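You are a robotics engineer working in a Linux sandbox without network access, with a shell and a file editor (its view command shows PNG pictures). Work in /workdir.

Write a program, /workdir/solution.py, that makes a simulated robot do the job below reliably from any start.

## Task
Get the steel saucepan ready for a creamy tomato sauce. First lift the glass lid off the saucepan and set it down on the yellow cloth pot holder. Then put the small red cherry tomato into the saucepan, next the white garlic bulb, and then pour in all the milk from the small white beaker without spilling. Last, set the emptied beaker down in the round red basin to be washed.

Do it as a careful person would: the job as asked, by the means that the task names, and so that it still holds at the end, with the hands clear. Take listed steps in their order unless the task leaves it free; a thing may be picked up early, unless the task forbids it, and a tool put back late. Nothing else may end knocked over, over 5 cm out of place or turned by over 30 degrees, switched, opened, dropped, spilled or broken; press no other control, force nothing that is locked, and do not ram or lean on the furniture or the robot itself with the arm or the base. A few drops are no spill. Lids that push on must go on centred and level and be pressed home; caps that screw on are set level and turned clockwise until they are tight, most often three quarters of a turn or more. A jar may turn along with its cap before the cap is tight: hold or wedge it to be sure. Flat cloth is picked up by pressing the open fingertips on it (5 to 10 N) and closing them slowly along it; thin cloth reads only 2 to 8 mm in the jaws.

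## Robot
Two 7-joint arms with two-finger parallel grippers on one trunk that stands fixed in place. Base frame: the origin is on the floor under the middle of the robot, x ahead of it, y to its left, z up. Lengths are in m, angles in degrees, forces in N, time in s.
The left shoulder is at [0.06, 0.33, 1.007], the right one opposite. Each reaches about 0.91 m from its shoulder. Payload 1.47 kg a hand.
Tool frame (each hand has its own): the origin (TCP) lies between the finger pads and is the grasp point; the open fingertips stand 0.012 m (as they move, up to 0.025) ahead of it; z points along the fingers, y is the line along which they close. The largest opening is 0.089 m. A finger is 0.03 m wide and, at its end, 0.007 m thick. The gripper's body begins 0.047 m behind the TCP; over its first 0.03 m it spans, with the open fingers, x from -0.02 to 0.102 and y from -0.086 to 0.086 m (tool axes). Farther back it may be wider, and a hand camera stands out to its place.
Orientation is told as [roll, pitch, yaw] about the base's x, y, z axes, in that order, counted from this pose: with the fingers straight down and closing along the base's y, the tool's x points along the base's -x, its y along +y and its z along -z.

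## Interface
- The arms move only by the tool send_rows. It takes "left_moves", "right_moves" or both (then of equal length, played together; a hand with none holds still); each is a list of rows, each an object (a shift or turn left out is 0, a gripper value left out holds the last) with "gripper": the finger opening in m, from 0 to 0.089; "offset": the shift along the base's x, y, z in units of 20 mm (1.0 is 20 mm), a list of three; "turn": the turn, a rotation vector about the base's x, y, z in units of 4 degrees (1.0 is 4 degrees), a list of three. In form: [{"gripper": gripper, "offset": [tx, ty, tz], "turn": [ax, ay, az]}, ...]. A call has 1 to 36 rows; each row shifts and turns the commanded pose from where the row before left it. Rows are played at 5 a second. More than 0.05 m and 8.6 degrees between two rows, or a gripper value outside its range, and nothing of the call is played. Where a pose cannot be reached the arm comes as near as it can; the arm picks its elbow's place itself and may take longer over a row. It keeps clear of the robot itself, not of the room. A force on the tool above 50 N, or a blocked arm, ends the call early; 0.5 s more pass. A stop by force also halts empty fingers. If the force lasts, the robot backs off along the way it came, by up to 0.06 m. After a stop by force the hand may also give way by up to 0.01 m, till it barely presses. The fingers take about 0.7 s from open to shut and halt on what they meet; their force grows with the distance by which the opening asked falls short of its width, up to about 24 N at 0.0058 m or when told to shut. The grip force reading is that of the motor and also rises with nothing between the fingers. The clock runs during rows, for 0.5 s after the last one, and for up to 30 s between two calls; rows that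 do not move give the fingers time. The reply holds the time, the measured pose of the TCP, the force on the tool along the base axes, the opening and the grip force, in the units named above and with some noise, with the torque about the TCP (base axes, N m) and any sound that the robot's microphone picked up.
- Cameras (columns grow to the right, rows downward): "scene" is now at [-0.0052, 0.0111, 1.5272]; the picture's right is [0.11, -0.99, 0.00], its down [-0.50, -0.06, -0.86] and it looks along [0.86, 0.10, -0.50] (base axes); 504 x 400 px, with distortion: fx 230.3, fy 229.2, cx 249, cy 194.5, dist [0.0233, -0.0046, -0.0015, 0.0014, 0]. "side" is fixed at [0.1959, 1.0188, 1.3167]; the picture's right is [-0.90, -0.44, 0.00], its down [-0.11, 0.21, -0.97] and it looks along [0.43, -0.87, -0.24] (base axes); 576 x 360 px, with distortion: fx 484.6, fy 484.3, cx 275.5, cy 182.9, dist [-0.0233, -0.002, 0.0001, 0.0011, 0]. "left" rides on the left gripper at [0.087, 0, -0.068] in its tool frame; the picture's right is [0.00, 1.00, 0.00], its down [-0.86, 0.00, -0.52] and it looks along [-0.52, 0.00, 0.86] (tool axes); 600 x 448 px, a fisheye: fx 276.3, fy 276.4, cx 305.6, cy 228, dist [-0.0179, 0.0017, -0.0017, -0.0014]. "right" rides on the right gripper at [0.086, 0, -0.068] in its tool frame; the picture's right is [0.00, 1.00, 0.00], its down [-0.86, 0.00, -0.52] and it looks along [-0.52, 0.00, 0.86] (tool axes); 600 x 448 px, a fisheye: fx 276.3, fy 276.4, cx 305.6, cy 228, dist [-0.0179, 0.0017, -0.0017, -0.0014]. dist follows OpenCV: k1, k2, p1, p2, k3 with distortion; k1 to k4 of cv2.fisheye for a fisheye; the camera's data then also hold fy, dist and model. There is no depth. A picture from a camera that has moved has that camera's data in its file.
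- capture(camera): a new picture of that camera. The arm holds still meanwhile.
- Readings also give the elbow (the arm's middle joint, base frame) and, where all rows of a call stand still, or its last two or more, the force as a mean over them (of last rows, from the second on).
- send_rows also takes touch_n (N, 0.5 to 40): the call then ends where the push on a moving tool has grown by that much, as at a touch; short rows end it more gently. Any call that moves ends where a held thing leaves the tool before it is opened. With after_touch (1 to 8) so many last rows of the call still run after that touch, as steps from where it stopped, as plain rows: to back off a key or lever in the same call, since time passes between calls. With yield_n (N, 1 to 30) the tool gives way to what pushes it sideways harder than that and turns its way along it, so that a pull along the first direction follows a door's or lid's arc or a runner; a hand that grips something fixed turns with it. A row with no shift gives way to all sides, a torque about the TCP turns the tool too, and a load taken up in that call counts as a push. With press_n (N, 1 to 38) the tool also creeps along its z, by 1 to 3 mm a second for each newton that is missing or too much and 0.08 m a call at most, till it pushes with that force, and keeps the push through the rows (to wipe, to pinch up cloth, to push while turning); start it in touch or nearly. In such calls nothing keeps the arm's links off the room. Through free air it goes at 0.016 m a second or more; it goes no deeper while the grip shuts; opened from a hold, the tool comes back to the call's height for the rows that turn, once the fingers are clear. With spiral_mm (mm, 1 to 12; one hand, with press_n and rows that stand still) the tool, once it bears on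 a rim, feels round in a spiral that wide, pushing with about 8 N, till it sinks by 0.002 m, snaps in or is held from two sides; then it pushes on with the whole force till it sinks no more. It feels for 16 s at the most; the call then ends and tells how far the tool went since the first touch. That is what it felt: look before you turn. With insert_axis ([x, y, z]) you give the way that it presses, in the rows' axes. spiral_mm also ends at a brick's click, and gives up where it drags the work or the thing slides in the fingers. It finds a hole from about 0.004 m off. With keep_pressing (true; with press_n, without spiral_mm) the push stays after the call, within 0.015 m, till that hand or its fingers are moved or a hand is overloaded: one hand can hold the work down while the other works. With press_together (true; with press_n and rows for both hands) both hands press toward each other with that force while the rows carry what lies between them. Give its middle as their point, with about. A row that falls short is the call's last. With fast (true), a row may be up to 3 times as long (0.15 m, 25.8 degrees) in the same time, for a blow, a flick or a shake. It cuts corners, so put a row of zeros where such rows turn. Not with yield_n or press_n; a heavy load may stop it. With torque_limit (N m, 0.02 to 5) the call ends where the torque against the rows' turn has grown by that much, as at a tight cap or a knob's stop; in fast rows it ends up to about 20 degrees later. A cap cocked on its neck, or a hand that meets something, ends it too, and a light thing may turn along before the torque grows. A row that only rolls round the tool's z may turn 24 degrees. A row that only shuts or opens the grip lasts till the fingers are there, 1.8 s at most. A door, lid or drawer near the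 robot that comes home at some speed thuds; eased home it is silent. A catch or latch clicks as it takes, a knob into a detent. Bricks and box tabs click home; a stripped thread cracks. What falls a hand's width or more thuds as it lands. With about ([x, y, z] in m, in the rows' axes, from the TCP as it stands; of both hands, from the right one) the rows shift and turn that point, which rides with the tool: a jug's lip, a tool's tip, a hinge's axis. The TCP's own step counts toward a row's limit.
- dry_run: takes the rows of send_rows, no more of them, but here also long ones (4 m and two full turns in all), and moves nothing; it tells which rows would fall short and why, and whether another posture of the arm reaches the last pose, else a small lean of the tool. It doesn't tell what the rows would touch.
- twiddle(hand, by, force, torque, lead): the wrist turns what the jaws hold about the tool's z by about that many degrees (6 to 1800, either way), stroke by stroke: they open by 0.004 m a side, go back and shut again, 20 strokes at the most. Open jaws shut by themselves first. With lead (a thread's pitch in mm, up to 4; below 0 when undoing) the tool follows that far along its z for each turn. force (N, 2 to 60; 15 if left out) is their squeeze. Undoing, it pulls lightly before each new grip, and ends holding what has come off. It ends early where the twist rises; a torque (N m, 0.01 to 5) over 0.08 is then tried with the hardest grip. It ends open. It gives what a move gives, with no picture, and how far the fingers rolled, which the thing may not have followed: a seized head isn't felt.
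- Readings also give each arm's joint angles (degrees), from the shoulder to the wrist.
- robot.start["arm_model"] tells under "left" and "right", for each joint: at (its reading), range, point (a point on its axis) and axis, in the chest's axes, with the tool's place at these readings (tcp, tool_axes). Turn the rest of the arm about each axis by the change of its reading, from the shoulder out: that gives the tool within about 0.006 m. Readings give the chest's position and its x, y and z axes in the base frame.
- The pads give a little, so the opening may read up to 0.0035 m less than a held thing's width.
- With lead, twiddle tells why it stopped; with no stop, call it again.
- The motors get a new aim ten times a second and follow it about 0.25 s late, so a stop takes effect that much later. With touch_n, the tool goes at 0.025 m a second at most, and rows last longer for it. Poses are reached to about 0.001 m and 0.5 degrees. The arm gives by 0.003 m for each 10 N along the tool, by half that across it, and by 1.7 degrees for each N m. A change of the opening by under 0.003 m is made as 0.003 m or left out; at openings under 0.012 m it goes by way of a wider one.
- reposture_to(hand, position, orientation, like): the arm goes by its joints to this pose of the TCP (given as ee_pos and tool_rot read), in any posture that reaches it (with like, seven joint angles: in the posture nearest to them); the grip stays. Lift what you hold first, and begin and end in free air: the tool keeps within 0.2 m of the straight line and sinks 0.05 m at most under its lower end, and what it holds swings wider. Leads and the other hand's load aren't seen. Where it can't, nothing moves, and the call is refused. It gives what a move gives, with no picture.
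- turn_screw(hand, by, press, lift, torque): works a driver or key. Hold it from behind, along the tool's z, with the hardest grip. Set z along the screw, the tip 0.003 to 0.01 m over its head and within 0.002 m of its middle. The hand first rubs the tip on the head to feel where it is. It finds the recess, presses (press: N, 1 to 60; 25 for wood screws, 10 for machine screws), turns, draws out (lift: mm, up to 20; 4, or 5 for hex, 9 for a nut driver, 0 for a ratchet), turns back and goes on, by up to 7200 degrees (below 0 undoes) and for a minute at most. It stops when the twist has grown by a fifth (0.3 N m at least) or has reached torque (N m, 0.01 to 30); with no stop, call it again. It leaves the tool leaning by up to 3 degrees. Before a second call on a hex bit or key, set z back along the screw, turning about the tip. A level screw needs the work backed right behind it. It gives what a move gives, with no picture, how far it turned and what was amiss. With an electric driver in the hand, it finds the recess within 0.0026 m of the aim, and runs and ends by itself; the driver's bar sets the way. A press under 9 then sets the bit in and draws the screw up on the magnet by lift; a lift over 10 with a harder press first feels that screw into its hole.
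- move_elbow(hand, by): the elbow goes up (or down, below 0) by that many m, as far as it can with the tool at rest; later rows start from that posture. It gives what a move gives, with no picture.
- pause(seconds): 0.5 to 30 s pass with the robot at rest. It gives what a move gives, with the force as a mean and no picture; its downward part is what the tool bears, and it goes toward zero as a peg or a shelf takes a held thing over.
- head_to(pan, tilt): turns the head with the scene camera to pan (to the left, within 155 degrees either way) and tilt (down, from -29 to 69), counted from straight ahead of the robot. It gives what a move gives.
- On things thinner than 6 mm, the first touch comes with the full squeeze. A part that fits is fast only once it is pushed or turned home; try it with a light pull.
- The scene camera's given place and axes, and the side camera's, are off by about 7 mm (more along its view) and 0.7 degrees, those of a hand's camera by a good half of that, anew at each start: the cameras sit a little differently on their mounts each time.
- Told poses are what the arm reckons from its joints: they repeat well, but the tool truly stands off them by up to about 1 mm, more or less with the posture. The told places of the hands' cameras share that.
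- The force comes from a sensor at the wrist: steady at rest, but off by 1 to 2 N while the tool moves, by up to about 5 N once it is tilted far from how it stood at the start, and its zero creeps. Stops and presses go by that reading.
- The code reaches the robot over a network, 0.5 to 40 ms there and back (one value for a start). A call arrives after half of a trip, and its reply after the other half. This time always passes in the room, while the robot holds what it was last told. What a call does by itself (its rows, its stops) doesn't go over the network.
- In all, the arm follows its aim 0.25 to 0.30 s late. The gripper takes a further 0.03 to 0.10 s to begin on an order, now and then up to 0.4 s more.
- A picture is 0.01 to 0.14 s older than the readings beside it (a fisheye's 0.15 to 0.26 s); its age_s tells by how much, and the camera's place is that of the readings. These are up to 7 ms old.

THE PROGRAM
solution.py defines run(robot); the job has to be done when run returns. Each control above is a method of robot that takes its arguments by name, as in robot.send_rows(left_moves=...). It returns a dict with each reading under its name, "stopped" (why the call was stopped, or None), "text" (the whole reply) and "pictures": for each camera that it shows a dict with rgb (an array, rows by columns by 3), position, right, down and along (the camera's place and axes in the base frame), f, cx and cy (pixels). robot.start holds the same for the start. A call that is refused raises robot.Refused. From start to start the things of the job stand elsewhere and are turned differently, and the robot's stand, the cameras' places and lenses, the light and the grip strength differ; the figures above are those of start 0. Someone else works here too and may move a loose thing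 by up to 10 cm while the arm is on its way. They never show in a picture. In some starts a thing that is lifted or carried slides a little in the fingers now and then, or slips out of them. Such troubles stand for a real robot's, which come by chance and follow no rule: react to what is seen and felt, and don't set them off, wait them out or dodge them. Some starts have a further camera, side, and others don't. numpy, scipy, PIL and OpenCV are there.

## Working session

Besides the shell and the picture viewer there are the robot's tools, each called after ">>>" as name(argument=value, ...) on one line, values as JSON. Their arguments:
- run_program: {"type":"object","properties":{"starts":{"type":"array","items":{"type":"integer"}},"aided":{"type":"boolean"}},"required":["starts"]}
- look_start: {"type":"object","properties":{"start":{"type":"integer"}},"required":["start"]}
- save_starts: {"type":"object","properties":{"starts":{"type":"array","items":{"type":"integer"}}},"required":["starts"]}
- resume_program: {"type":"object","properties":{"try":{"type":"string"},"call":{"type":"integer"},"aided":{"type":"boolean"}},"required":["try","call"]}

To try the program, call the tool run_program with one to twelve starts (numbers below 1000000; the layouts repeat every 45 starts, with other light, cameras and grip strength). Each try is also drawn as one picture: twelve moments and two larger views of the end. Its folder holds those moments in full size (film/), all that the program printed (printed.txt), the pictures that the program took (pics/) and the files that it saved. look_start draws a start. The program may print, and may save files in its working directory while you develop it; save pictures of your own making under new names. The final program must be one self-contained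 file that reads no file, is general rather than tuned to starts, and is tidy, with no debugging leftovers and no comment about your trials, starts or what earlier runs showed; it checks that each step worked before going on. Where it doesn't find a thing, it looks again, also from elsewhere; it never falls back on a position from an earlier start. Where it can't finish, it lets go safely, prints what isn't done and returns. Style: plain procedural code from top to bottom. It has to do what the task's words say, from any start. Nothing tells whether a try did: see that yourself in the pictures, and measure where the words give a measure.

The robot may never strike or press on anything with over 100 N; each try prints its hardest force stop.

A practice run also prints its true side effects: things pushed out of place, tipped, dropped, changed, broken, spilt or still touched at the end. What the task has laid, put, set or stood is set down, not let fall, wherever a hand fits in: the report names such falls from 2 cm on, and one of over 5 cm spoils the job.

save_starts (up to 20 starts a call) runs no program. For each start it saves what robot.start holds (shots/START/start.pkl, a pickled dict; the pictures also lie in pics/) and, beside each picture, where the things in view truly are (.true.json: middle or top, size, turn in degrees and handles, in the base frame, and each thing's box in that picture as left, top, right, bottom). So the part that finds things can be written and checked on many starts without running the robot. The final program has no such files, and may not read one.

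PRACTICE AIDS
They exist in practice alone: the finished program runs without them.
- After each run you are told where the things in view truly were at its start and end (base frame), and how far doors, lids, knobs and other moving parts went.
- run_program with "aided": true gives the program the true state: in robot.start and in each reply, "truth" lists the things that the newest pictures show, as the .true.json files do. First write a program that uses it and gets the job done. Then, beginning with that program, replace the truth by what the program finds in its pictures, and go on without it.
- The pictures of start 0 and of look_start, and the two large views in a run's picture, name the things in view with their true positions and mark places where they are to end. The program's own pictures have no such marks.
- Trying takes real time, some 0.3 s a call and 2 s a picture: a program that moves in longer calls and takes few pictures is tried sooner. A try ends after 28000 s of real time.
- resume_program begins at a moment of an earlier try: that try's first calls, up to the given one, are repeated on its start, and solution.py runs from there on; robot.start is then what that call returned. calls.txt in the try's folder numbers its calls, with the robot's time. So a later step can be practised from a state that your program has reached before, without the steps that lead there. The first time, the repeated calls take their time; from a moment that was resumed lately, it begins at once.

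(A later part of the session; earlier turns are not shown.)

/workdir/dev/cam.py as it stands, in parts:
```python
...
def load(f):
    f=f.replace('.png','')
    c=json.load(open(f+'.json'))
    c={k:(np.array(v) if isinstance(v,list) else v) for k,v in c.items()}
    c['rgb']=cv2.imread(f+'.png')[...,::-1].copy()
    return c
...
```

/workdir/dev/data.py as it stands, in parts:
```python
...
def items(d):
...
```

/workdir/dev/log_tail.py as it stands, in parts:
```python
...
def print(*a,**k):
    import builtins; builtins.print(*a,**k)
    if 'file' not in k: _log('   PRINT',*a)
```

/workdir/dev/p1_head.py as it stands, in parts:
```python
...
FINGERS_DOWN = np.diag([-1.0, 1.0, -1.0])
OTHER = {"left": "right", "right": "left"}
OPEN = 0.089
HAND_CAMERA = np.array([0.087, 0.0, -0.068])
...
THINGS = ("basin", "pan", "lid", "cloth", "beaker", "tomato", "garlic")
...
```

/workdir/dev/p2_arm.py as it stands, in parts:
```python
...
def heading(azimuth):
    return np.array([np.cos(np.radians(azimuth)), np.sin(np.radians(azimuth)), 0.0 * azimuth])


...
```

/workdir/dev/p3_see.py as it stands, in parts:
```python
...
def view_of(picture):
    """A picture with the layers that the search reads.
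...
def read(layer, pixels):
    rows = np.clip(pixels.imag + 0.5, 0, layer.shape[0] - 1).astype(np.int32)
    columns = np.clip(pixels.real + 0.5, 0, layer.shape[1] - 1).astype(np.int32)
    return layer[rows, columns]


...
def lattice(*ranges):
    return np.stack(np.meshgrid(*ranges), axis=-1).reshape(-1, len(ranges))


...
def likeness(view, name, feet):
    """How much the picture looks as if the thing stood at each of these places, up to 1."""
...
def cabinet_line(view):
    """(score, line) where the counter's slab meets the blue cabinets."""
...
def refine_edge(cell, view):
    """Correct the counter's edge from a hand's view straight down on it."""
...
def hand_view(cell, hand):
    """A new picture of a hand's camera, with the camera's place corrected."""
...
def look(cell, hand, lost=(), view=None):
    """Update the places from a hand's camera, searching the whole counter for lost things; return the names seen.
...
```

```bash
cd /workdir && cat dev/p5_job.py
```

```text
# ---------------------------------------------------------------- handling things

def is_empty(cell, hand):
    return cell["now"][hand + "_grip_force"] < 1.2 or width(cell, hand) < 0.004


def close_on(cell, hand, name):
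    """Shut the fingers on a thing, on the soft tomato only until they bear lightly; tell whether they hold it."""
    for opening in (0.0262, 0.0252, 0.024, 0.022) if name == "tomato" else (0.0,):
        set_opening(cell, hand, GRIP[name]["width"] + 0.007)
        play(cell, hand, [{"gripper": opening}] + [{}] * 4)
        if cell["now"][hand + "_grip_force"] > 3.2:
            break
    return not is_empty(cell, hand) and abs(width(cell, hand) - GRIP[name]["width"]) < 0.008


def back_off(cell, hand, distance=0.05):
    """Draw the open hand back along its fingers, then up to where it overlooks the things."""
    pose = tool_pose(cell, hand)
    if pose[0][2] < COUNTER + 0.155:
        if distance:
            pose = shifted(pose, -distance * pose[1][:, 2])
            move(cell, hand, pose, pace=0.6)
        move(cell, hand, shifted(pose, UP * max(0.03, COUNTER + 0.16 - pose[0][2])))


def let_go(cell, height):
    """Open the fingers, note the load's place at this height above the counter, and clear the hand away."""
    load, cell["load"] = cell["load"], None
    name, hand = load["name"], load["hand"]
    cell["places"][name] = foot_of(load, tool_pose(cell, hand)) * (1, 1, 0) + UP * (COUNTER + height)
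    cell["doubts"][name] = np.inf
    in_pan = not load["side"] and lies_in(cell, name, "pan")
    set_opening(cell, hand, min(OPEN, GRIP[name]["width"] + (0.009 if in_pan else 0.025)))
    back_off(cell, hand, 0.0 if in_pan else 0.05)


def check_hold(cell):
    """Raise Setback if the load has left the fingers, which after a stop get the time to shut."""
    load = cell["load"]
    if cell["now"]["stopped"]:
        cell["now"] = cell["robot"].pause(seconds=0.7)
    if is_empty(cell, load["hand"]):
        let_go(cell, 0.0)
        raise Setback(f"the {load['name']} slipped out")


def check_seat(cell, view):
    """Note how far the beaker has slid down in the fingers; raise Setback if that is too far to pour."""
    load = cell["load"]
    foot = foot_of(load, tool_pose(cell, load["hand"])) + load["slide"] * UP
    score, place = held_beaker(view, foot)
    if score > 0.5 and foot[2] - place[2] < 0.016:
        load.update(load_of("beaker", load["hand"], load["pitch"], load["side"], max(0.0, foot[2] - place[2])))
    else:
        load["slack"] = 0.045
        if not cell["poured"]:
            raise Setback("the beaker sits badly in the fingers")


def carry(cell, route, pace=0.6, **options):
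    """Follow a route with the load; tell whether it got through."""
    for pose in route:
        arrived = move(cell, cell["load"]["hand"], pose, pace, **options)
        check_hold(cell)
        if not arrived:
            return False
    return True


def reach_for(cell, name, grip):
    """Bring the open fingers around a thing, looking before each leg of the way."""
    hand, place, balls = grip[0], cell["places"][name], tool_balls(GRIP[name]["opening"])
    route = plan_pick(cell, name, place, *grip)[1]
    bring(cell, hand, route[0])
    set_opening(cell, hand, GRIP[name]["opening"])
    for pose, touch in (route[1], 8), (route[2], 5), (route[2], 5):
        seen = name in look(cell, hand) or is_hidden(cell, hand, name)
        pose = shifted(pose, cell["places"][name] - place)
        if not seen or np.linalg.norm(cell["places"][name] - place) > 0.02:
            trouble = f"the {name} is not where it was"
        elif min(gap_to_things(cell, placed(balls, blend(tool_pose(cell, hand), pose, share)), [name])
                 for share in (0.25, 0.5, 0.75, 1.0)) < 0:
            trouble = f"something stands in the way to the {name}"
        elif not move(cell, hand, pose, 0.6, touch_n=touch):
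            trouble = f"the hand met something on its way to the {name}"
        else:
            continue
        back_off(cell, hand)
        raise Setback(trouble)


def pick_up(cell, name, grip):
    """Grip a thing and lift it gently clear of the others."""
    hand = grip[0]
    reach_for(cell, name, grip)
    if not close_on(cell, hand, name):
        set_opening(cell, hand, GRIP[name]["opening"])
        back_off(cell, hand)
        raise Setback(f"the fingers missed the {name}")
    load = cell["load"] = load_of(name, *grip)
    carry(cell, [shifted(tool_pose(cell, hand), FIRST_LIFT * UP)], pace=0.3)
    route = plan_lift(cell, load, joint_angles(cell, hand))[1]
    if route is None or not carry(cell, route, pace=0.3):
        raise Setback(f"the {name} cannot be lifted there")
    if name == "beaker":
        check_seat(cell, hand_view(cell, hand))


def come_to(cell, goal, plan, last):
    """Carry the load along plan(joints), all but its `last` poses, until the goal is seen where it was planned for.

    Return those last poses."""
    load = cell["load"]
    hand = load["hand"]
    for _ in range(4):
        place, slide = cell["places"][goal], load["slide"]
        route = plan(joint_angles(cell, hand))[1]
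        if route is None or not carry(cell, route[:-last]):
            break
        view = hand_view(cell, hand)
        if load["name"] == "beaker":
            check_seat(cell, view)
        if goal not in look(cell, hand, view=view):
            raise Setback(f"the {goal} is not where it was")
        shift = cell["places"][goal] - place
        if np.linalg.norm(shift) < 0.012 and abs(load["slide"] - slide) < 0.005:
            return [shifted(pose, shift) for pose in route[-last:]]
    raise Setback(f"the {load['name']} cannot be brought to the {goal}")


def set_down(cell, route, goal):
    """Lower the load along a route until it is felt to stand, and let go."""
    load = cell["load"]
    name, hand = load["name"], load["hand"]
    if not carry(cell, route[:-1]):
        raise Setback(f"the hand did not get through with the {name}")
    touched = not carry(cell, route[-1:], pace=0.5, touch_n=5) or creep(cell, hand, -UP * (LAST_BIT + 0.018), 3)
    check_hold(cell)
    if not touched or tool_pose(cell, hand)[0][2] > route[-1][0][2] + 0.008 + load["slack"]:
        carry(cell, route[-2:-1])
        raise Setback(f"the {name} did not come to stand on the {goal}")
    let_go(cell, FLOOR[goal])


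def put_aside(cell, spot):
    """Set the load down on the counter: at `spot`, else on a bare spot near it, else right where it is."""
    load = cell["load"]
    spots = sorted(free_spots(cell, load["name"]), key=lambda pair: pair[0] + apart(pair[1], spot) / 0.1)
    for place in [spot] + [place for _, place in spots[:20]]:
        route = plan_place(cell, load, "counter", place, joint_angles(cell, load["hand"]))[1]
        try:
            if route:
                set_down(cell, route, "counter")
        except Setback as setback:
            print(f"Trying again: {setback}.")
        if not cell["load"]:
            return
    creep(cell, load["hand"], UP * (COUNTER - 0.02 - foot_of(load, tool_pose(cell, load["hand"]))[2]), 3)
    let_go(cell, 0.0)


def pour(cell):
    """Empty the held beaker into the pan in one even roll; tip it a second time if milk still shows in it."""
    load = cell["load"]
    hand = load["hand"]
    for _ in range(2):
        route = come_to(cell, "pan", functools.partial(plan_pour, cell, load), POUR_POSES)
        upright = tool_pose(cell, hand)
        poses = [blend(a, b, share) for a, b in zip(route, route[1:]) for share in (0.0, 0.5)] + route[-1:]
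        tipped = carry(cell, route[:1]) and play(cell, hand, rows_through(poses) + [{}] * DRAINING_ROWS)
        check_hold(cell)
        reached = int(np.argmin([steps_between(pose, tool_pose(cell, hand), 0.002, 0.5) for pose in poses]))
        play(cell, hand, rows_through([tool_pose(cell, hand)] + poses[reached::-1]))
        carry(cell, [upright])
        if not tipped:
            raise Setback("the beaker could not be tipped all the way")
        if is_drained(cell):
            break
    else:
        print("Some milk may be left in the beaker.")
    cell["poured"] = True


# ---------------------------------------------------------------- the job

def lies_in(cell, name, goal):
    room = {"cloth": 0.03, "pan": 0.075, "basin": 0.06}[goal]
    return apart(cell["places"][name], cell["places"][goal]) < room


def transfer(cell, name, goal):
    """Take a thing to its goal, the beaker by way of the pan, until a picture shows it there."""
    failed = []
    for _ in range(10):
        grip, spot = plan_transfer(cell, name, goal, failed)
        in_doubt = [name]
        try:
            pick_up(cell, name, grip)
            if spot is not None:
                put_aside(cell, spot)
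            else:
                if name == "beaker" and not cell["poured"]:
                    pour(cell)
                set_down(cell, come_to(cell, goal, lambda joints: plan_place(
                    cell, cell["load"], goal, cell["places"][goal], joints), 2), goal)
        except Setback as setback:
            print(f"Trying again: {setback}.")
            failed.append(grip)
            if cell["load"]:
                put_aside(cell, cell["places"][name])
                in_doubt += [goal, "pan"]
        find(cell, in_doubt, grip[0])
        if lies_in(cell, name, goal) and (name != "beaker" or cell["poured"]):
            return
    raise Stuck(f"the {name} does not get to the {goal}")


def run(robot):
    cell = dict(robot=robot, now=robot.start, arms={hand: read_arm(robot.start, hand) for hand in OTHER},
                cameras=dict.fromkeys(OTHER, (0.5, np.zeros(3))), places={}, doubts=dict.fromkeys(THINGS, np.inf),
                parked=set(), load=None, poured=False)
    steps = list(STEPS)
    try:
        find_counter(cell)
        for hand in OTHER:
            park(cell, hand)
        find(cell, THINGS)
        while steps:
            transfer(cell, *steps[0])
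            steps.pop(0)
    except (Stuck, robot.Refused) as trouble:
        undone = [f"the {name} to the {goal}" for name, goal in steps] + ([] if cell["poured"] else ["the milk"])
        print(f"Giving up: {trouble}. Not done: {', '.join(undone)}.")
    try:
        if cell["load"]:
            put_aside(cell, cell["places"][cell["load"]["name"]])
        for hand in OTHER:
            park(cell, hand)
    except (Stuck, robot.Refused) as trouble:
        print(f"The hands are not cleared away: {trouble}.")
```

```bash
cd /workdir && cat dev/mont.py dev/drained.py dev/build.sh && python3 dev/mont.py 2>&1 | head -3; cd runs/031_start13527/pics && python3 -c "
import cv2,numpy as np
fs=['010_left','018_right','080_right','099_right','107_right','117_left','121_left','090_right','072_right']
ims=[cv2.putText(cv2.imread(f+'.png'),f,(10,30),0,1,(0,0,255),2) for f in fs]
cv2.imwrite('/tmp/m1.png',np.vstack([np.hstack(ims[i:i+3]) for i in (0,3,6)]))"
```

```text
import sys,cv2,numpy as np
def mont(files,out,cols,scale=1.0):
    ims=[cv2.imread(f) for f in files]
    ims=[cv2.resize(i,None,fx=scale,fy=scale,interpolation=cv2.INTER_AREA if scale<1 else cv2.INTER_CUBIC) for i in ims]
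    h=max(i.shape[0] for i in ims);w=max(i.shape[1] for i in ims)
    rows=(len(ims)+cols-1)//cols
    M=np.zeros((rows*h,cols*w,3),np.uint8)
    for k,(i,f) in enumerate(zip(ims,files)):
        r,c=divmod(k,cols);M[r*h:r*h+i.shape[0],c*w:c*w+i.shape[1]]=i
        cv2.putText(M,f[-32:],(c*w+3,r*h+14),0,0.45,(0,255,255),1)
    cv2.imwrite(out,M)
if __name__=='__main__':
    mont(sys.argv[4:],sys.argv[1],int(sys.argv[2]),float(sys.argv[3]))
import sys,glob,json,cv2,numpy as np
exec(''.join(open('/workdir/dev/'+f).read() for f in ['p1_head.py','p2_arm.py','p3_see.py','p4_plan.py']))
for d in sys.argv[1:]:
    o=[]
    for f in [f for f in sorted(glob.glob(d+'/pics/*.png')) if '000_' not in f][-7:-1]:
        p={k:(np.array(v) if isinstance(v,list) else v) for k,v in json.load(open(f[:-3]+'json')).items()}
        p['rgb']=cv2.imread(f)[...,::-1]; v=view_of(p)
        cam=np.array([p['right'],p['down'],p['along']]).T; tool=cam@np.array([[0,1,0],[-.856,0,-.517],[-.517,0,.856]])
        tcp=p['position']-tool@HAND_CAMERA; pitch=np.degrees(np.arcsin(-tool[2,2]))
        s,foot=held_beaker(v,foot_of(load_of('beaker','left',pitch,1),(tcp,tool)))
        if s<.5: continue
        b,r=(np.median(read(v['light'],project(v,circles(foot[None]+h*UP,ra)))) for ra,h in ((.012,.005),(.038,.085)))
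        o.append('%s %.2f'%(f.split('/')[-1][:5],b-r))
    print(d[5:],' | '.join(o))
#!/bin/bash
# build.sh [aid] [log]
cd /workdir; see=dev/p3_see.py; tail=""
for a in "$@"; do [ $a = aid ] && see=dev/aid_see.py; [ $a = log ] && tail=dev/log_tail.py; [ $a = fake ] && tail="dev/log_tail.py dev/fake_tail.py"; [ $a = drop ] && tail="dev/log_tail.py dev/drop_tail.py"; done
cat dev/p1_head.py dev/p2_arm.py $see dev/p4_plan.py dev/p5_job.py $tail > solution.py
python3 -m py_compile solution.py && wc -l solution.py
Traceback (most recent call last):
  File "/workdir/dev/mont.py", line 13, in <module>
    mont(sys.argv[4:],sys.argv[1],int(sys.argv[2]),float(sys.argv[3]))
```

View /tmp/m1.png

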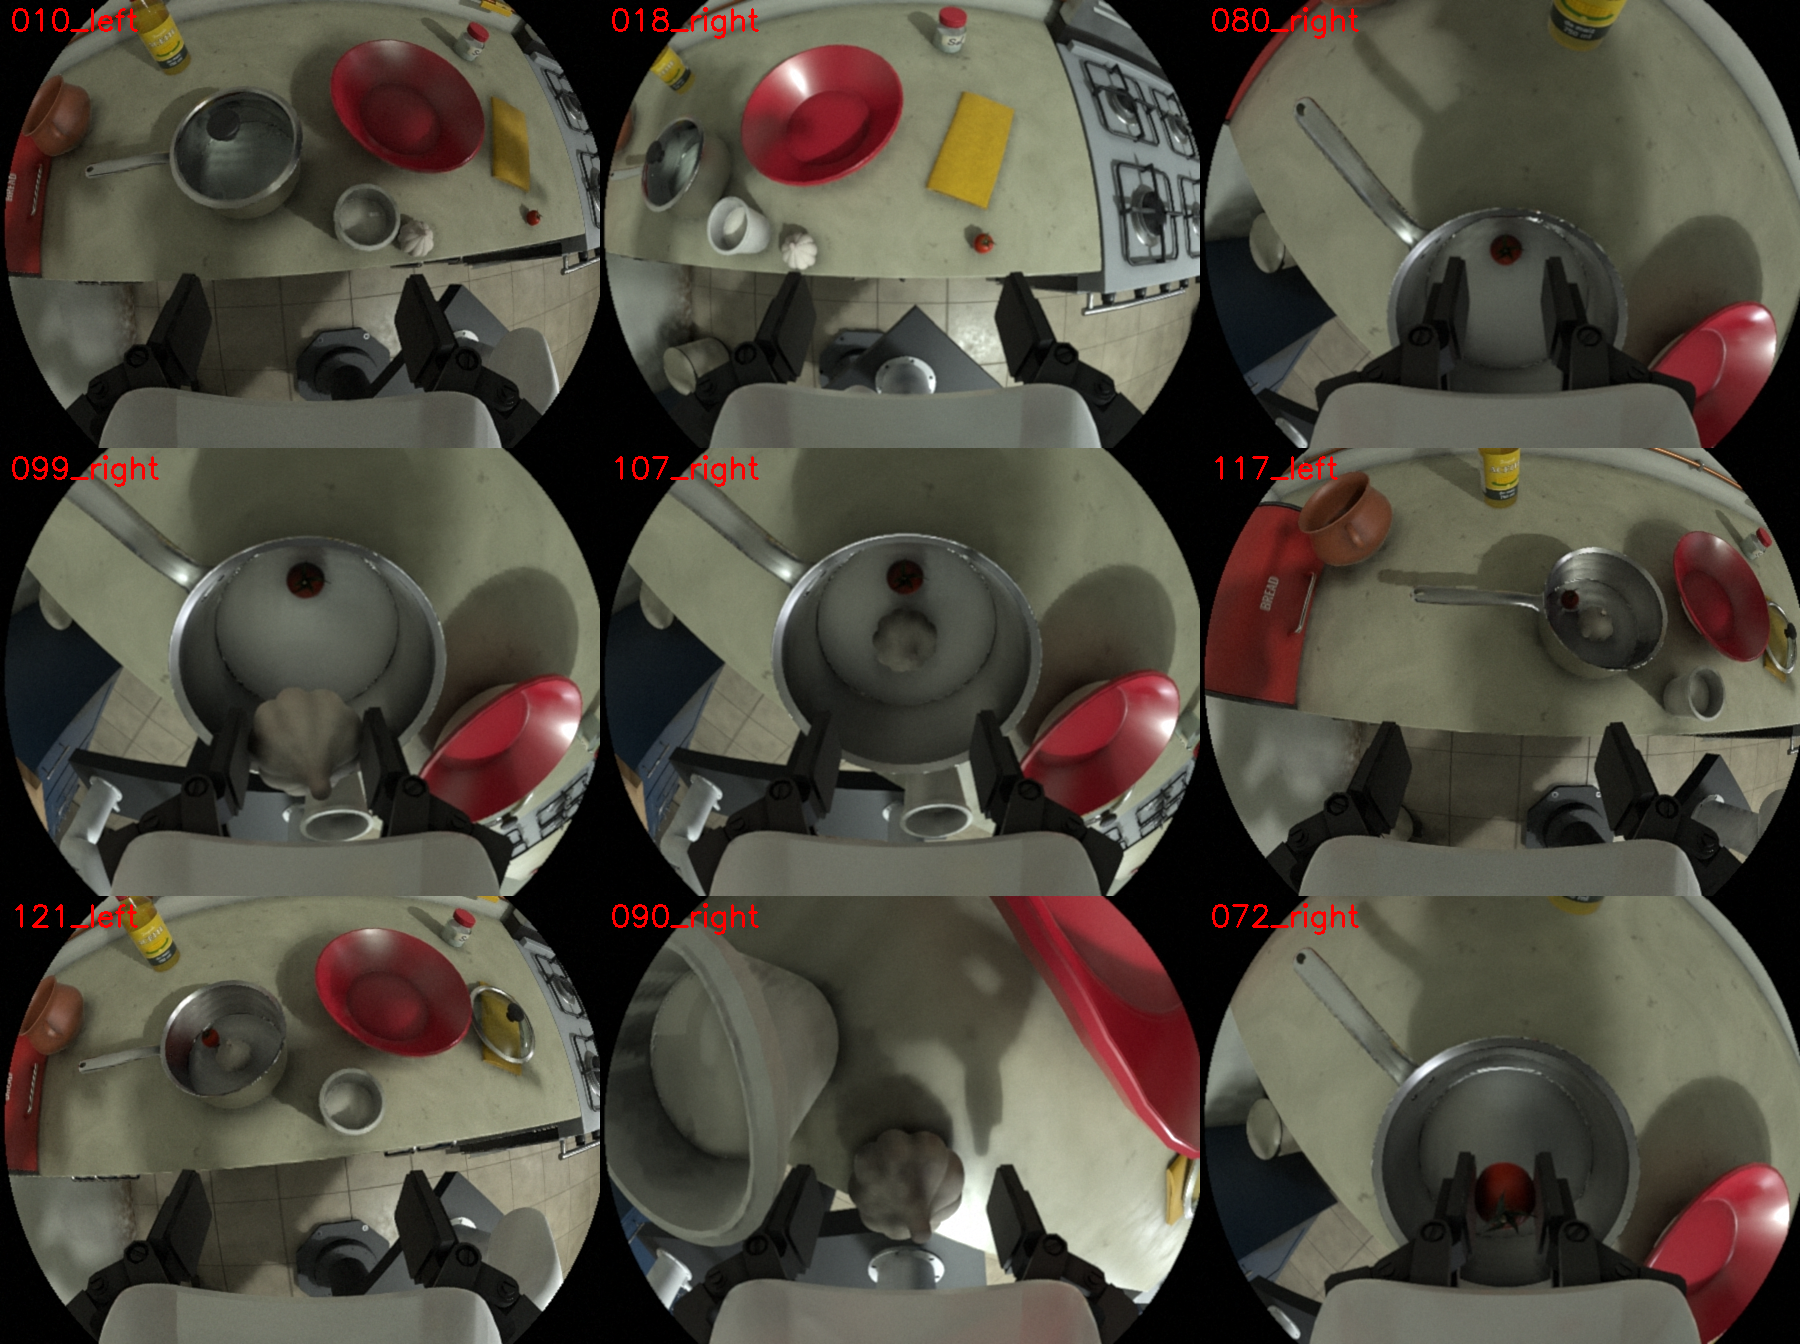

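```bash
cd /workdir && ls dev && cat dev/log_tail.py && cat runs/031_start13527/pics/107_right.json
```

```text
aid_see.py
bench.sh
build.sh
cal.py
cam.py
cropm.py
crops.py
data.py
drained.py
drop_tail.py
evalrep.py
evalrp.py
evalsee.py
fake_tail.py
final_v1.py
final_v2.py
final_v3.py
kin.py
lab.py
log_tail.py
mkprobe.py
mont.py
p1_head.py
p2_arm.py
p3_see.py
p4_plan.py
p5_job.py
planbench.py
probe_lib.py
probe_station.py
replay.py
route_tail.py
see_core.py
see_things.py
showfp.py
showmiss.py
slides.py
tab.py
tl.py


def _log(*a):
    with open('log.txt','a') as f: print(*a,file=f)
class _Spy:
    def __init__(s,r): s.r=r; s.start=r.start; s.Refused=r.Refused; s.n=0; s.T={}
    def __getattr__(s,name):
        f=getattr(s.r,name)
        def g(**k):
            s.n+=1
            r=f(**k)
            h=k.get('hand') or ('left' if 'left_moves' in k else 'right' if 'right_moves' in k else getattr(s,'h','left')); s.h=h
            if name=='capture':
                _log(s.n,'capture',k['camera'])
                if 'truth' in r:
                    import json; s.T[s.n]=dict(camera=k['camera'],truth=r['truth'],pos=r['pictures'][k['camera']]['position'].tolist(),now={a:b for a,b in s.last.items() if a.split('_')[0] in('left','right') and '_' in a}); json.dump(s.T,open('truths.json','w'))
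            elif name=='dry_run': _log(s.n,'dry',r['text'][:200])
            else:
                s.last=r
                extra=[l for l in r['text'].split('\n') if not any(l.startswith(a) for a in ('clock','left','right','chest','head'))]
                rows=k.get(h+'_moves',[])
                _log(s.n,name[:6],h[0],len(rows),{a:b for a,b in k.items() if a in('touch_n',)},'t',r['clock'],r[h+'_ee_pos'],r[h+'_tool_rot'],'w',r[h+'_width'],r[h+'_grip_force'],'F',r[h+'_force'],r[h+'_moment'],'q',[round(a) for a in r[h+'_joint angles']],r['stopped'] or '',extra or '')
            return r
        return g
_run=run
def run(robot):
    s=_Spy(robot); s.last=robot.start
    _run(s)

_look=look; _search=search; _scores={}
def search(cell,view,name,anywhere):
    r=_search(cell,view,name,anywhere); _scores[name]=r[0]; return r
def look(cell,hand,lost=(),view=None):
    _scores.clear(); seen=_look(cell,hand,lost,view)
    _log('   look',hand,sorted(lost),'cam %.2f'%cell['cameras'][hand][0],' | '.join('%s %.2f%s'%(n,s,np.round(cell['places'][n],3).tolist() if n in seen else '') for n,s in _scores.items() if s>.3))
    return seen
_held=held_beaker
def held_beaker(view,foot):
    r=_held(view,foot); _log('   seat %.2f'%r[0],np.round((r[1]-foot)*1e3)); return r
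_pt=plan_transfer
def plan_transfer(cell,*a):
    r=_pt(cell,*a); _log('   plan',a,r,'edge %.3f az %.1f'%(cell['edge'],bearing(cell['inward']))); return r
def print(*a,**k):
    import builtins; builtins.print(*a,**k)
    if 'file' not in k: _log('   PRINT',*a)
{"position": [0.7234, -0.323, 1.1267], "right": [0.0059, -1.0, -0.0021], "down": [-0.8568, -0.0062, 0.5155], "along": [-0.5155, -0.0012, -0.8568], "f": 276.3, "cx": 305.6, "cy": 228.0, "fy": 276.4, "dist": [-0.0179, 0.0017, -0.0017, -0.0014], "model": "fisheye", "age_s": 0.227}
```

```bash
cd /workdir && cat dev/replay.py dev/lab.py dev/evalrp.py dev/data.py; sed -n 1,12p runs/031_start13527/calls.txt
```

```text
import sys,time; sys.path.insert(0,'/workdir/dev')
from data import *
exec(''.join(open('/workdir/dev/'+f).read() for f in ['p1_head.py','p2_arm.py','p3_see.py','p4_plan.py']))
class Bot:
    def capture(s,camera): return {'pictures':{camera:load(s.file)}}
_search=search
def search(cell,view,name,anywhere):
    r=_search(cell,view,name,anywhere); cell['scores'][name]=r; return r
def replay(d,verbose=False):
    its=[i for i in items(d) if i['camera'] in OTHER]; i0=its[0]
    cell=dict(robot=Bot(),inward=i0['inward'],edge=i0['edge'],places={},doubts=dict.fromkeys(THINGS,1.0),cameras=dict.fromkeys(OTHER,(0.5,np.zeros(3))),load=None,scores={})
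    survey_run='012_' in d or os.path.exists(d+'/SURVEYED'); rng=np.random.default_rng(0); R=[]
    if not survey_run:
        cell['places']={n:p+np.r_[rng.normal(0,.004,2),0] for n,p in i0['P'].items()}; cell['doubts']=dict.fromkeys(THINGS,.006)
    prev=None
    for k,i in enumerate(its):
        h=i['camera']; cell['now']=i['now']; cell['robot'].file=i['file']; pose=tool_pose(cell,h)
        if prev and not i['held']: cell['places'][prev]=i['P'][prev]+np.r_[rng.normal(0,.002,2),0]; cell['doubts'][prev]=1.0
        prev=n=i['held']; cell['load']=n and dict(name=n,point=(i['P'][n]+UP*GRIP[n]['height']-pose[0])@pose[1])
        for m in ('tomato','garlic','beaker','lid'):
            if m in cell['places'] and m in i['listed'] and apart(cell['places'][m],i['P'][m])>.05 and m!=n: cell['places'][m]=i['P'][m]+np.r_[rng.normal(0,.002,2),0]; cell['doubts'][m]=1.0
        if '012_' in d: cell['places']={}; cell['doubts']=dict.fromkeys(THINGS,1.0)
        t=time.time(); v=hand_view(cell,h); extra=''
        if n=='beaker':
            s,q=held_beaker(v,i['P'][n]+UP*.02); extra='held %.2f %s'%(s,np.round((q-i['P'][n])*1e3)); R.append(dict(name='held',s=s,err=q-i['P'][n],file=i['file']))
        cell['scores']={}; seen=look(cell,h,view=v); o=[]
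        for n,(s,q) in cell['scores'].items():
            p=i['P'][n]; dd=p+UP*(RIMS[n][0][1] if n in RIMS else 0)-v['position']; ang=np.degrees(np.arctan2(np.hypot(*dd[:2]),-dd[2]))
            R.append(dict(name=n,s=s,off=apart(q,p) if q is not None else 1,q=q,kept=apart(cell['places'][n],p) if n in cell['places'] else -1,ang=ang,d=dd,p=p,file=i['file'],held=i['held'],k=k,inpan=n!='pan' and apart(p,i['P']['pan'])<.08,reach=apart(p,pose[0]),cam=cell['cameras'][h][0],listed=n in i['listed']))
            if n in seen: o.append('%s %.2f %.0f'%(n,s,R[-1]['off']*1e3))
        if verbose: print(os.path.basename(i['file']),i['held'],' | '.join(o),extra,'%.1fs'%(time.time()-t))
    return R
if __name__=='__main__':
    if sys.argv[1]=='edge':
        E=[]
        for s in range(45):
            P,inw,e=layout(s); sc,(a,dd)=cabinet_line(view_of(load(f'/workdir/shots/{s}/pics/000_scene.png'))); E.append([sc,np.degrees(a)-bearing(inw),(dd-e)*1e3])
        E=np.array(E); print(E.min(0),E.mean(0),E.max(0),E.std(0))
    elif sys.argv[1].startswith('runs'): replay(sys.argv[1],True)
    else:
        ds=[d for d in sorted(glob.glob('/workdir/runs/0*')) if os.path.exists(d+'/truths.json') and d.split('/')[-1][:3] not in('007','008','010')][int(sys.argv[1])::2]
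        pickle.dump([r for d in ds for r in replay(d)],open(f'/tmp/rp{sys.argv[1]}.pkl','wb'))
import sys,time; sys.path.insert(0,'/workdir/dev')
from data import *
exec(''.join(open('/workdir/dev/'+f).read() for f in ['p1_head.py','p2_arm.py','p3_see.py','p4_plan.py']))
sh=lambda f:f.replace('/workdir/runs/','').replace('/pics','')
CAL={}
def calib(its):
    """camera shift per (run,hand)"""
    f='/tmp/cal2.pkl'
    if not CAL and os.path.exists(f): CAL.update(pickle.load(open(f,'rb')))
    for i in its:
        k=(i['run'],i['camera'])
        if i['camera'] in OTHER and not i['held'] and CAL.get(k,(0.5,))[0]<.75 and i['file'] not in CAL:
            c=dict(now=i['now']); CAL[i['file']]=1
            CAL[k]=max(CAL.get(k,(0.5,np.zeros(3))),camera_error(view_of(load(i['file'])),tool_pose(c,i['camera']),width(c,i['camera'])),key=lambda p:p[0])
    pickle.dump(CAL,open(f,'wb'))
def getview(i,blank=True):
    c=dict(now=i['now']); h=i['camera']; pose=tool_pose(c,h); v=view_of(load(i['file']))
    v['position']=v['position']+pose[1]@CAL.get((i['run'],h),(0,np.zeros(3)))[1]
    if blank:
        blank_out_hand(v,pose,width(c,h))
        if i['held'] and i['held']!='lid': blank_out_thing(v,i['held'],i['P'][i['held']])
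    return v
def draw(im,v,pts,col):
    for z in project(v,np.array(pts)).ravel(): cv2.circle(im,(int(z.real+.5),int(z.imag+.5)),1,col,-1)
def hand_items(pat='/workdir/runs/0*'):
    its=[i for i in all_items(pat) if i['camera'] in OTHER and '007_' not in i['file']]; calib(its); return its
def crop(im,px,label,size=220,grow=1.5):
    c=px.mean(); h=int(max(50,np.abs(px-c).max()*grow)); k=size/2/h; M=np.float32([[k,0,size/2-c.real*k],[0,k,size/2-c.imag*k]])
    im=cv2.warpAffine(im,M,(size,size),flags=cv2.INTER_AREA)
    for j,l in enumerate(label.split('\n')): cv2.putText(im,l,(2,12+13*j),0,.4,(0,255,255),1)
    return im
def sheet(ims,f,cols=7):
    while len(ims)%cols: ims.append(ims[0]*0)
    cv2.imwrite(f,np.vstack([np.hstack(ims[k:k+cols]) for k in range(0,len(ims),cols)]))
import pickle,numpy as np,os,sys
R=pickle.load(open('/tmp/rp0.pkl','rb'))+pickle.load(open('/tmp/rp1.pkl','rb'))
sh=lambda f:f.replace('/workdir/runs/','').replace('/pics','')
H=[r for r in R if r['name']=='held']
print('held',len(H)); 
for r in H: print('   %.2f'%r['s'],np.round(r['err']*1e3),sh(r['file']))
for n in ("basin","pan","cloth","lid","beaker","tomato","garlic"):
    a=[r for r in R if r['name']==n]; seen=[r for r in a if r['s']>.63]; tp=[r for r in seen if r['off']<.03]; fp=[r for r in seen if r['off']>=.03]
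    e=np.array([r['off'] for r in tp])*1e3; k=np.array([r['kept'] for r in a if r['kept']>=0])*1e3
    print('==',n,'seen',len(tp),'err med %.1f p90 %.1f max %.1f'%(np.median(e),np.percentile(e,90),e.max()),'kept med %.1f p90 %.1f max %.1f'%(np.median(k),np.percentile(k,90),k.max()),'FP',len(fp), 'top false sub-thr',np.round(sorted([r['s'] for r in a if r['s']<=.63 and r['off']>.03])[::-1][:5],2))
    for r in fp: print('   FP %.2f off %.0f ang %.0f held %s'%(r['s'],r['off']*1e3,r['ang'],r['held']),sh(r['file']))
    miss=[r for r in a if (r['s']<=.63 or r['off']>=.03) and r['ang']<44 and (r['reach']<.2 or '012_' in r['file'])]
    print('   misses',len(miss))
    for r in miss[:int(sys.argv[1]) if len(sys.argv)>1 else 8]: print('   miss %.2f off %.0f ang %.0f reach %.2f held %s inpan %s'%(r['s'],r['off']*1e3,r['ang'],r['reach'],r['held'],r['inpan']),sh(r['file']))
import json,glob,sys,os,pickle,numpy as np,cv2
sys.path.insert(0,'/workdir/dev')
from cam import load
NAMES={'saucepan lid':'lid','yellow pot holder':'cloth','cherry tomato':'tomato','garlic bulb':'garlic','milk jug':'beaker','enamel basin':'basin','saucepan':'pan'}
def hd(a): return np.array([np.cos(np.radians(a)),np.sin(np.radians(a)),0])
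def places(truth):
    P={};tilt={}
    for t in truth:
        n=NAMES.get(t['name'])
        if not n: continue
        p=np.array(t['centre'][:2]+[t['foot_top_z'][0] if 'foot_top_z' in t else 0.9])
        if n=='pan': p=p-0.083*hd(t['yaw'])
        P[n]=p; tilt[n]=t.get('tilt',0)
    return P,tilt
def layout(s):
    T={}
    for f in glob.glob(f'/workdir/shots/{s%45}/pics/*.true.json'):
        for t in json.load(open(f))['things']: T[t['name']]=t
    P=places(T.values())[0]; inw=hd(T['saucepan']['yaw']-90)
    return P,inw,P['pan']@inw-0.170
def items(d):
    T=json.load(open(d+'/truths.json')); s=int(d.split('start')[1])
    fs=[f for f in sorted(glob.glob(d+'/pics/*.png')) if not os.path.basename(f).startswith('000')]
    P,inw,edge=layout(s); out=[]; tl={}
    for f,(k,v) in zip(fs,T.items()):
        assert v['camera'] in f
        Q,t=places(v['truth']); P={**P,**Q}; tl={**tl,**t}; h=v['camera']; held=None
        if h in('left','right') and v['now'][h+'_grip_force']>1:
            held=min(['lid','tomato','garlic','beaker'],key=lambda n:abs(v['now'][h+'_width']-dict(lid=.04,tomato=.028,garlic=.056,beaker=.073)[n]))
        out.append(dict(file=f,run=d,camera=h,P=P,tilt=tl,listed=set(Q),now=v['now'],held=held,inward=inw,edge=edge))
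    return out
def all_items(pat='/workdir/runs/0*'):
    return [i for d in sorted(glob.glob(pat)) if os.path.exists(d+'/truths.json') and '010_' not in d and '008_' not in d for i in items(d)]
1 2.5 s reposture_to
2 4.4 s reposture_to
3 6.5 s reposture_to
4 8.7 s reposture_to
5 10.2 s reposture_to
6 11.8 s reposture_to
7 13.0 s send_rows
8 13.0 s capture
9 19.4 s reposture_to
10 20.9 s reposture_to
11 22.4 s reposture_to
12 27.8 s reposture_to
```

```bash
cd /workdir && cat > dev/adhoc.py <<'EOF'
import sys,glob,json,cv2,numpy as np
exec(''.join(open('/workdir/dev/'+f).read() for f in ['p1_head.py','p2_arm.py','p3_see.py','p4_plan.py']))
def pic(f):
    p={k:(np.array(v) if isinstance(v,list) else v) for k,v in json.load(open(f[:-3]+'json')).items()}
    p['rgb']=cv2.imread(f)[...,::-1]; return p
def pose_of(p):
    cam=np.array([p['right'],p['down'],p['along']]).T; tool=cam@np.array([[0,1,0],[-.856,0,-.517],[-.517,0,.856]])
    return p['position']-tool@HAND_CAMERA,Rotation.from_matrix(tool).as_matrix()
def now_of(p,hand,w):
    tcp,tool=pose_of(p)
    return {hand+'_ee_pos':tcp,hand+'_tool_rot':Rotation.from_matrix(tool@FINGERS_DOWN).as_euler('xyz',degrees=True),hand+'_width':w}
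class Bot:
    def capture(s,camera): return {'pictures':{camera:s.p}}
_search=search
def search(cell,view,name,anywhere):
    r=_search(cell,view,name,anywhere); cell['scores'][name]=r; return r
EOF
cat > /tmp/a.py <<'EOF'
exec(open('/workdir/dev/adhoc.py').read())
d='/workdir/runs/031_start13527/pics/'
cell=dict(robot=Bot(),places={},doubts=dict.fromkeys(THINGS,np.inf),cameras=dict.fromkeys(OTHER,(0.5,np.zeros(3))),load=None,scores={})
s,(a,cell['edge'])=cabinet_line(view_of(pic(d+'000_scene.png'))); cell['inward']=heading(np.degrees(a))
def go(f,w,lost=()):
    h=f.split('_')[1]; p=cell['robot'].p=pic(d+f+'.png'); cell['now']=now_of(p,h,w); v=hand_view(cell,h)
    if not cell['places']: refine_edge(cell,v)
    cell['scores']={}; seen=look(cell,h,lost,v)
    print(f,' | '.join('%s%s %.2f %s'%(n,'*'*(n in seen),s,np.round(q,3)) for n,(s,q) in cell['scores'].items() if q is not None)); return v
go('010_left',OPEN,THINGS); go('018_right',OPEN,THINGS)
go('052_right',.065)
cell['places']['tomato']=np.array([.688,-.324,.903]); cell['doubts']['tomato']=np.inf
go('080_right',.037)
cell['places']['garlic']=np.array([.633,-.324,.903]); cell['doubts']['garlic']=np.inf
V=[go('107_right',.065),go('117_left',OPEN,['garlic']),go('121_left',OPEN,['garlic'])]
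for v in V:
    feet=np.array([.633,-.324,.903])+lattice(*[np.arange(-.01,.0101,.002)]*2,[0])
    l=likeness(v,'garlic',feet); print(l.max(),feet[l.argmax()])
EOF
python3 /tmp/a.py
```

```text
010_left basin* 0.90 [ 0.5  -0.57  0.9 ] | pan* 0.85 [ 0.637 -0.323  0.9  ] | lid* 0.87 [ 0.633 -0.325  0.986] | beaker* 0.80 [ 0.445 -0.36   0.9  ] | tomato* 0.91 [ 0.181 -0.605  0.9  ] | garlic* 0.93 [ 0.363 -0.405  0.9  ]
018_right basin* 1.12 [ 0.5   -0.571  0.9  ] | cloth* 2.95 [ 0.297 -0.719  0.9  ] | beaker* 0.83 [ 0.442 -0.362  0.9  ] | tomato* 1.13 [ 0.181 -0.608  0.9  ] | garlic* 1.33 [ 0.36  -0.402  0.9  ]
052_right cloth* 1.51 [ 0.297 -0.72   0.9  ] | tomato 0.22 [ 0.229 -0.656  0.9  ] | garlic* 1.17 [ 0.363 -0.412  0.9  ]
080_right pan* 0.95 [ 0.638 -0.325  0.9  ] | lid* 0.59 [ 0.633 -0.322  0.986] | tomato* 1.14 [ 0.688 -0.322  0.903]
107_right basin 0.12 [ 0.634 -0.435  0.9  ] | pan* 0.99 [ 0.637 -0.324  0.9  ] | lid* 0.59 [ 0.636 -0.321  0.986] | tomato* 1.14 [ 0.687 -0.322  0.903] | garlic 0.31 [ 0.635 -0.322  0.903]
117_left pan* 0.94 [ 0.637 -0.322  0.9  ] | lid* 0.67 [ 0.635 -0.322  0.986] | beaker* 0.95 [ 0.445 -0.36   0.9  ] | tomato* 1.09 [ 0.686 -0.324  0.903] | garlic 0.23 [ 0.628 -0.325  0.903]
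121_left basin* 1.11 [ 0.5  -0.57  0.9 ] | pan* 1.03 [ 0.632 -0.325  0.9  ] | lid* 0.59 [ 0.637 -0.324  0.986] | beaker* 1.03 [ 0.444 -0.36   0.9  ] | tomato* 1.13 [ 0.687 -0.324  0.903] | garlic 0.25 [ 0.282 -0.645  0.91 ]
0.12400897026062008 [ 0.635 -0.322  0.903]
0.013278560638427694 [ 0.629 -0.326  0.903]
-0.2725084257125855 [ 0.635 -0.33   0.903]
```

```bash
cd /workdir && sed -i "s/^go('052_right',.065)/cell['places']['lid']=cell['places']['cloth']+.01*UP; cell['doubts']['lid']=np.inf\ngo('052_right',.065)/" /tmp/a.py && python3 /tmp/a.py
```

```text
010_left basin* 0.90 [ 0.5  -0.57  0.9 ] | pan* 0.85 [ 0.637 -0.323  0.9  ] | lid* 0.87 [ 0.633 -0.325  0.986] | beaker* 0.80 [ 0.445 -0.36   0.9  ] | tomato* 0.91 [ 0.181 -0.605  0.9  ] | garlic* 0.93 [ 0.363 -0.405  0.9  ]
018_right basin* 1.12 [ 0.5   -0.571  0.9  ] | cloth* 2.95 [ 0.297 -0.719  0.9  ] | beaker* 0.83 [ 0.442 -0.362  0.9  ] | tomato* 1.13 [ 0.181 -0.608  0.9  ] | garlic* 1.33 [ 0.36  -0.402  0.9  ]
052_right lid* 1.24 [ 0.298 -0.719  0.91 ] | cloth* 1.62 [ 0.299 -0.722  0.9  ] | tomato 0.29 [ 0.23  -0.658  0.9  ] | garlic* 1.17 [ 0.363 -0.412  0.9  ]
080_right pan* 0.95 [ 0.638 -0.325  0.9  ] | tomato* 1.11 [ 0.688 -0.322  0.903]
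107_right basin 0.12 [ 0.634 -0.435  0.9  ] | pan* 0.99 [ 0.637 -0.324  0.9  ] | tomato* 1.09 [ 0.686 -0.322  0.903] | garlic 0.31 [ 0.635 -0.322  0.903]
117_left pan* 0.94 [ 0.637 -0.322  0.9  ] | beaker* 0.95 [ 0.445 -0.36   0.9  ] | tomato* 1.09 [ 0.686 -0.324  0.903] | garlic 0.55 [ 0.723 -0.37   0.9  ]
121_left basin* 1.11 [ 0.5  -0.57  0.9 ] | pan* 1.03 [ 0.632 -0.325  0.9  ] | beaker* 1.03 [ 0.444 -0.36   0.9  ] | tomato* 1.07 [ 0.685 -0.323  0.903] | garlic* 0.67 [ 0.719 -0.277  0.9  ]
0.12400897026062008 [ 0.635 -0.322  0.903]
0.013278560638427694 [ 0.629 -0.326  0.903]
-0.214844925403595 [ 0.625 -0.322  0.903]
```

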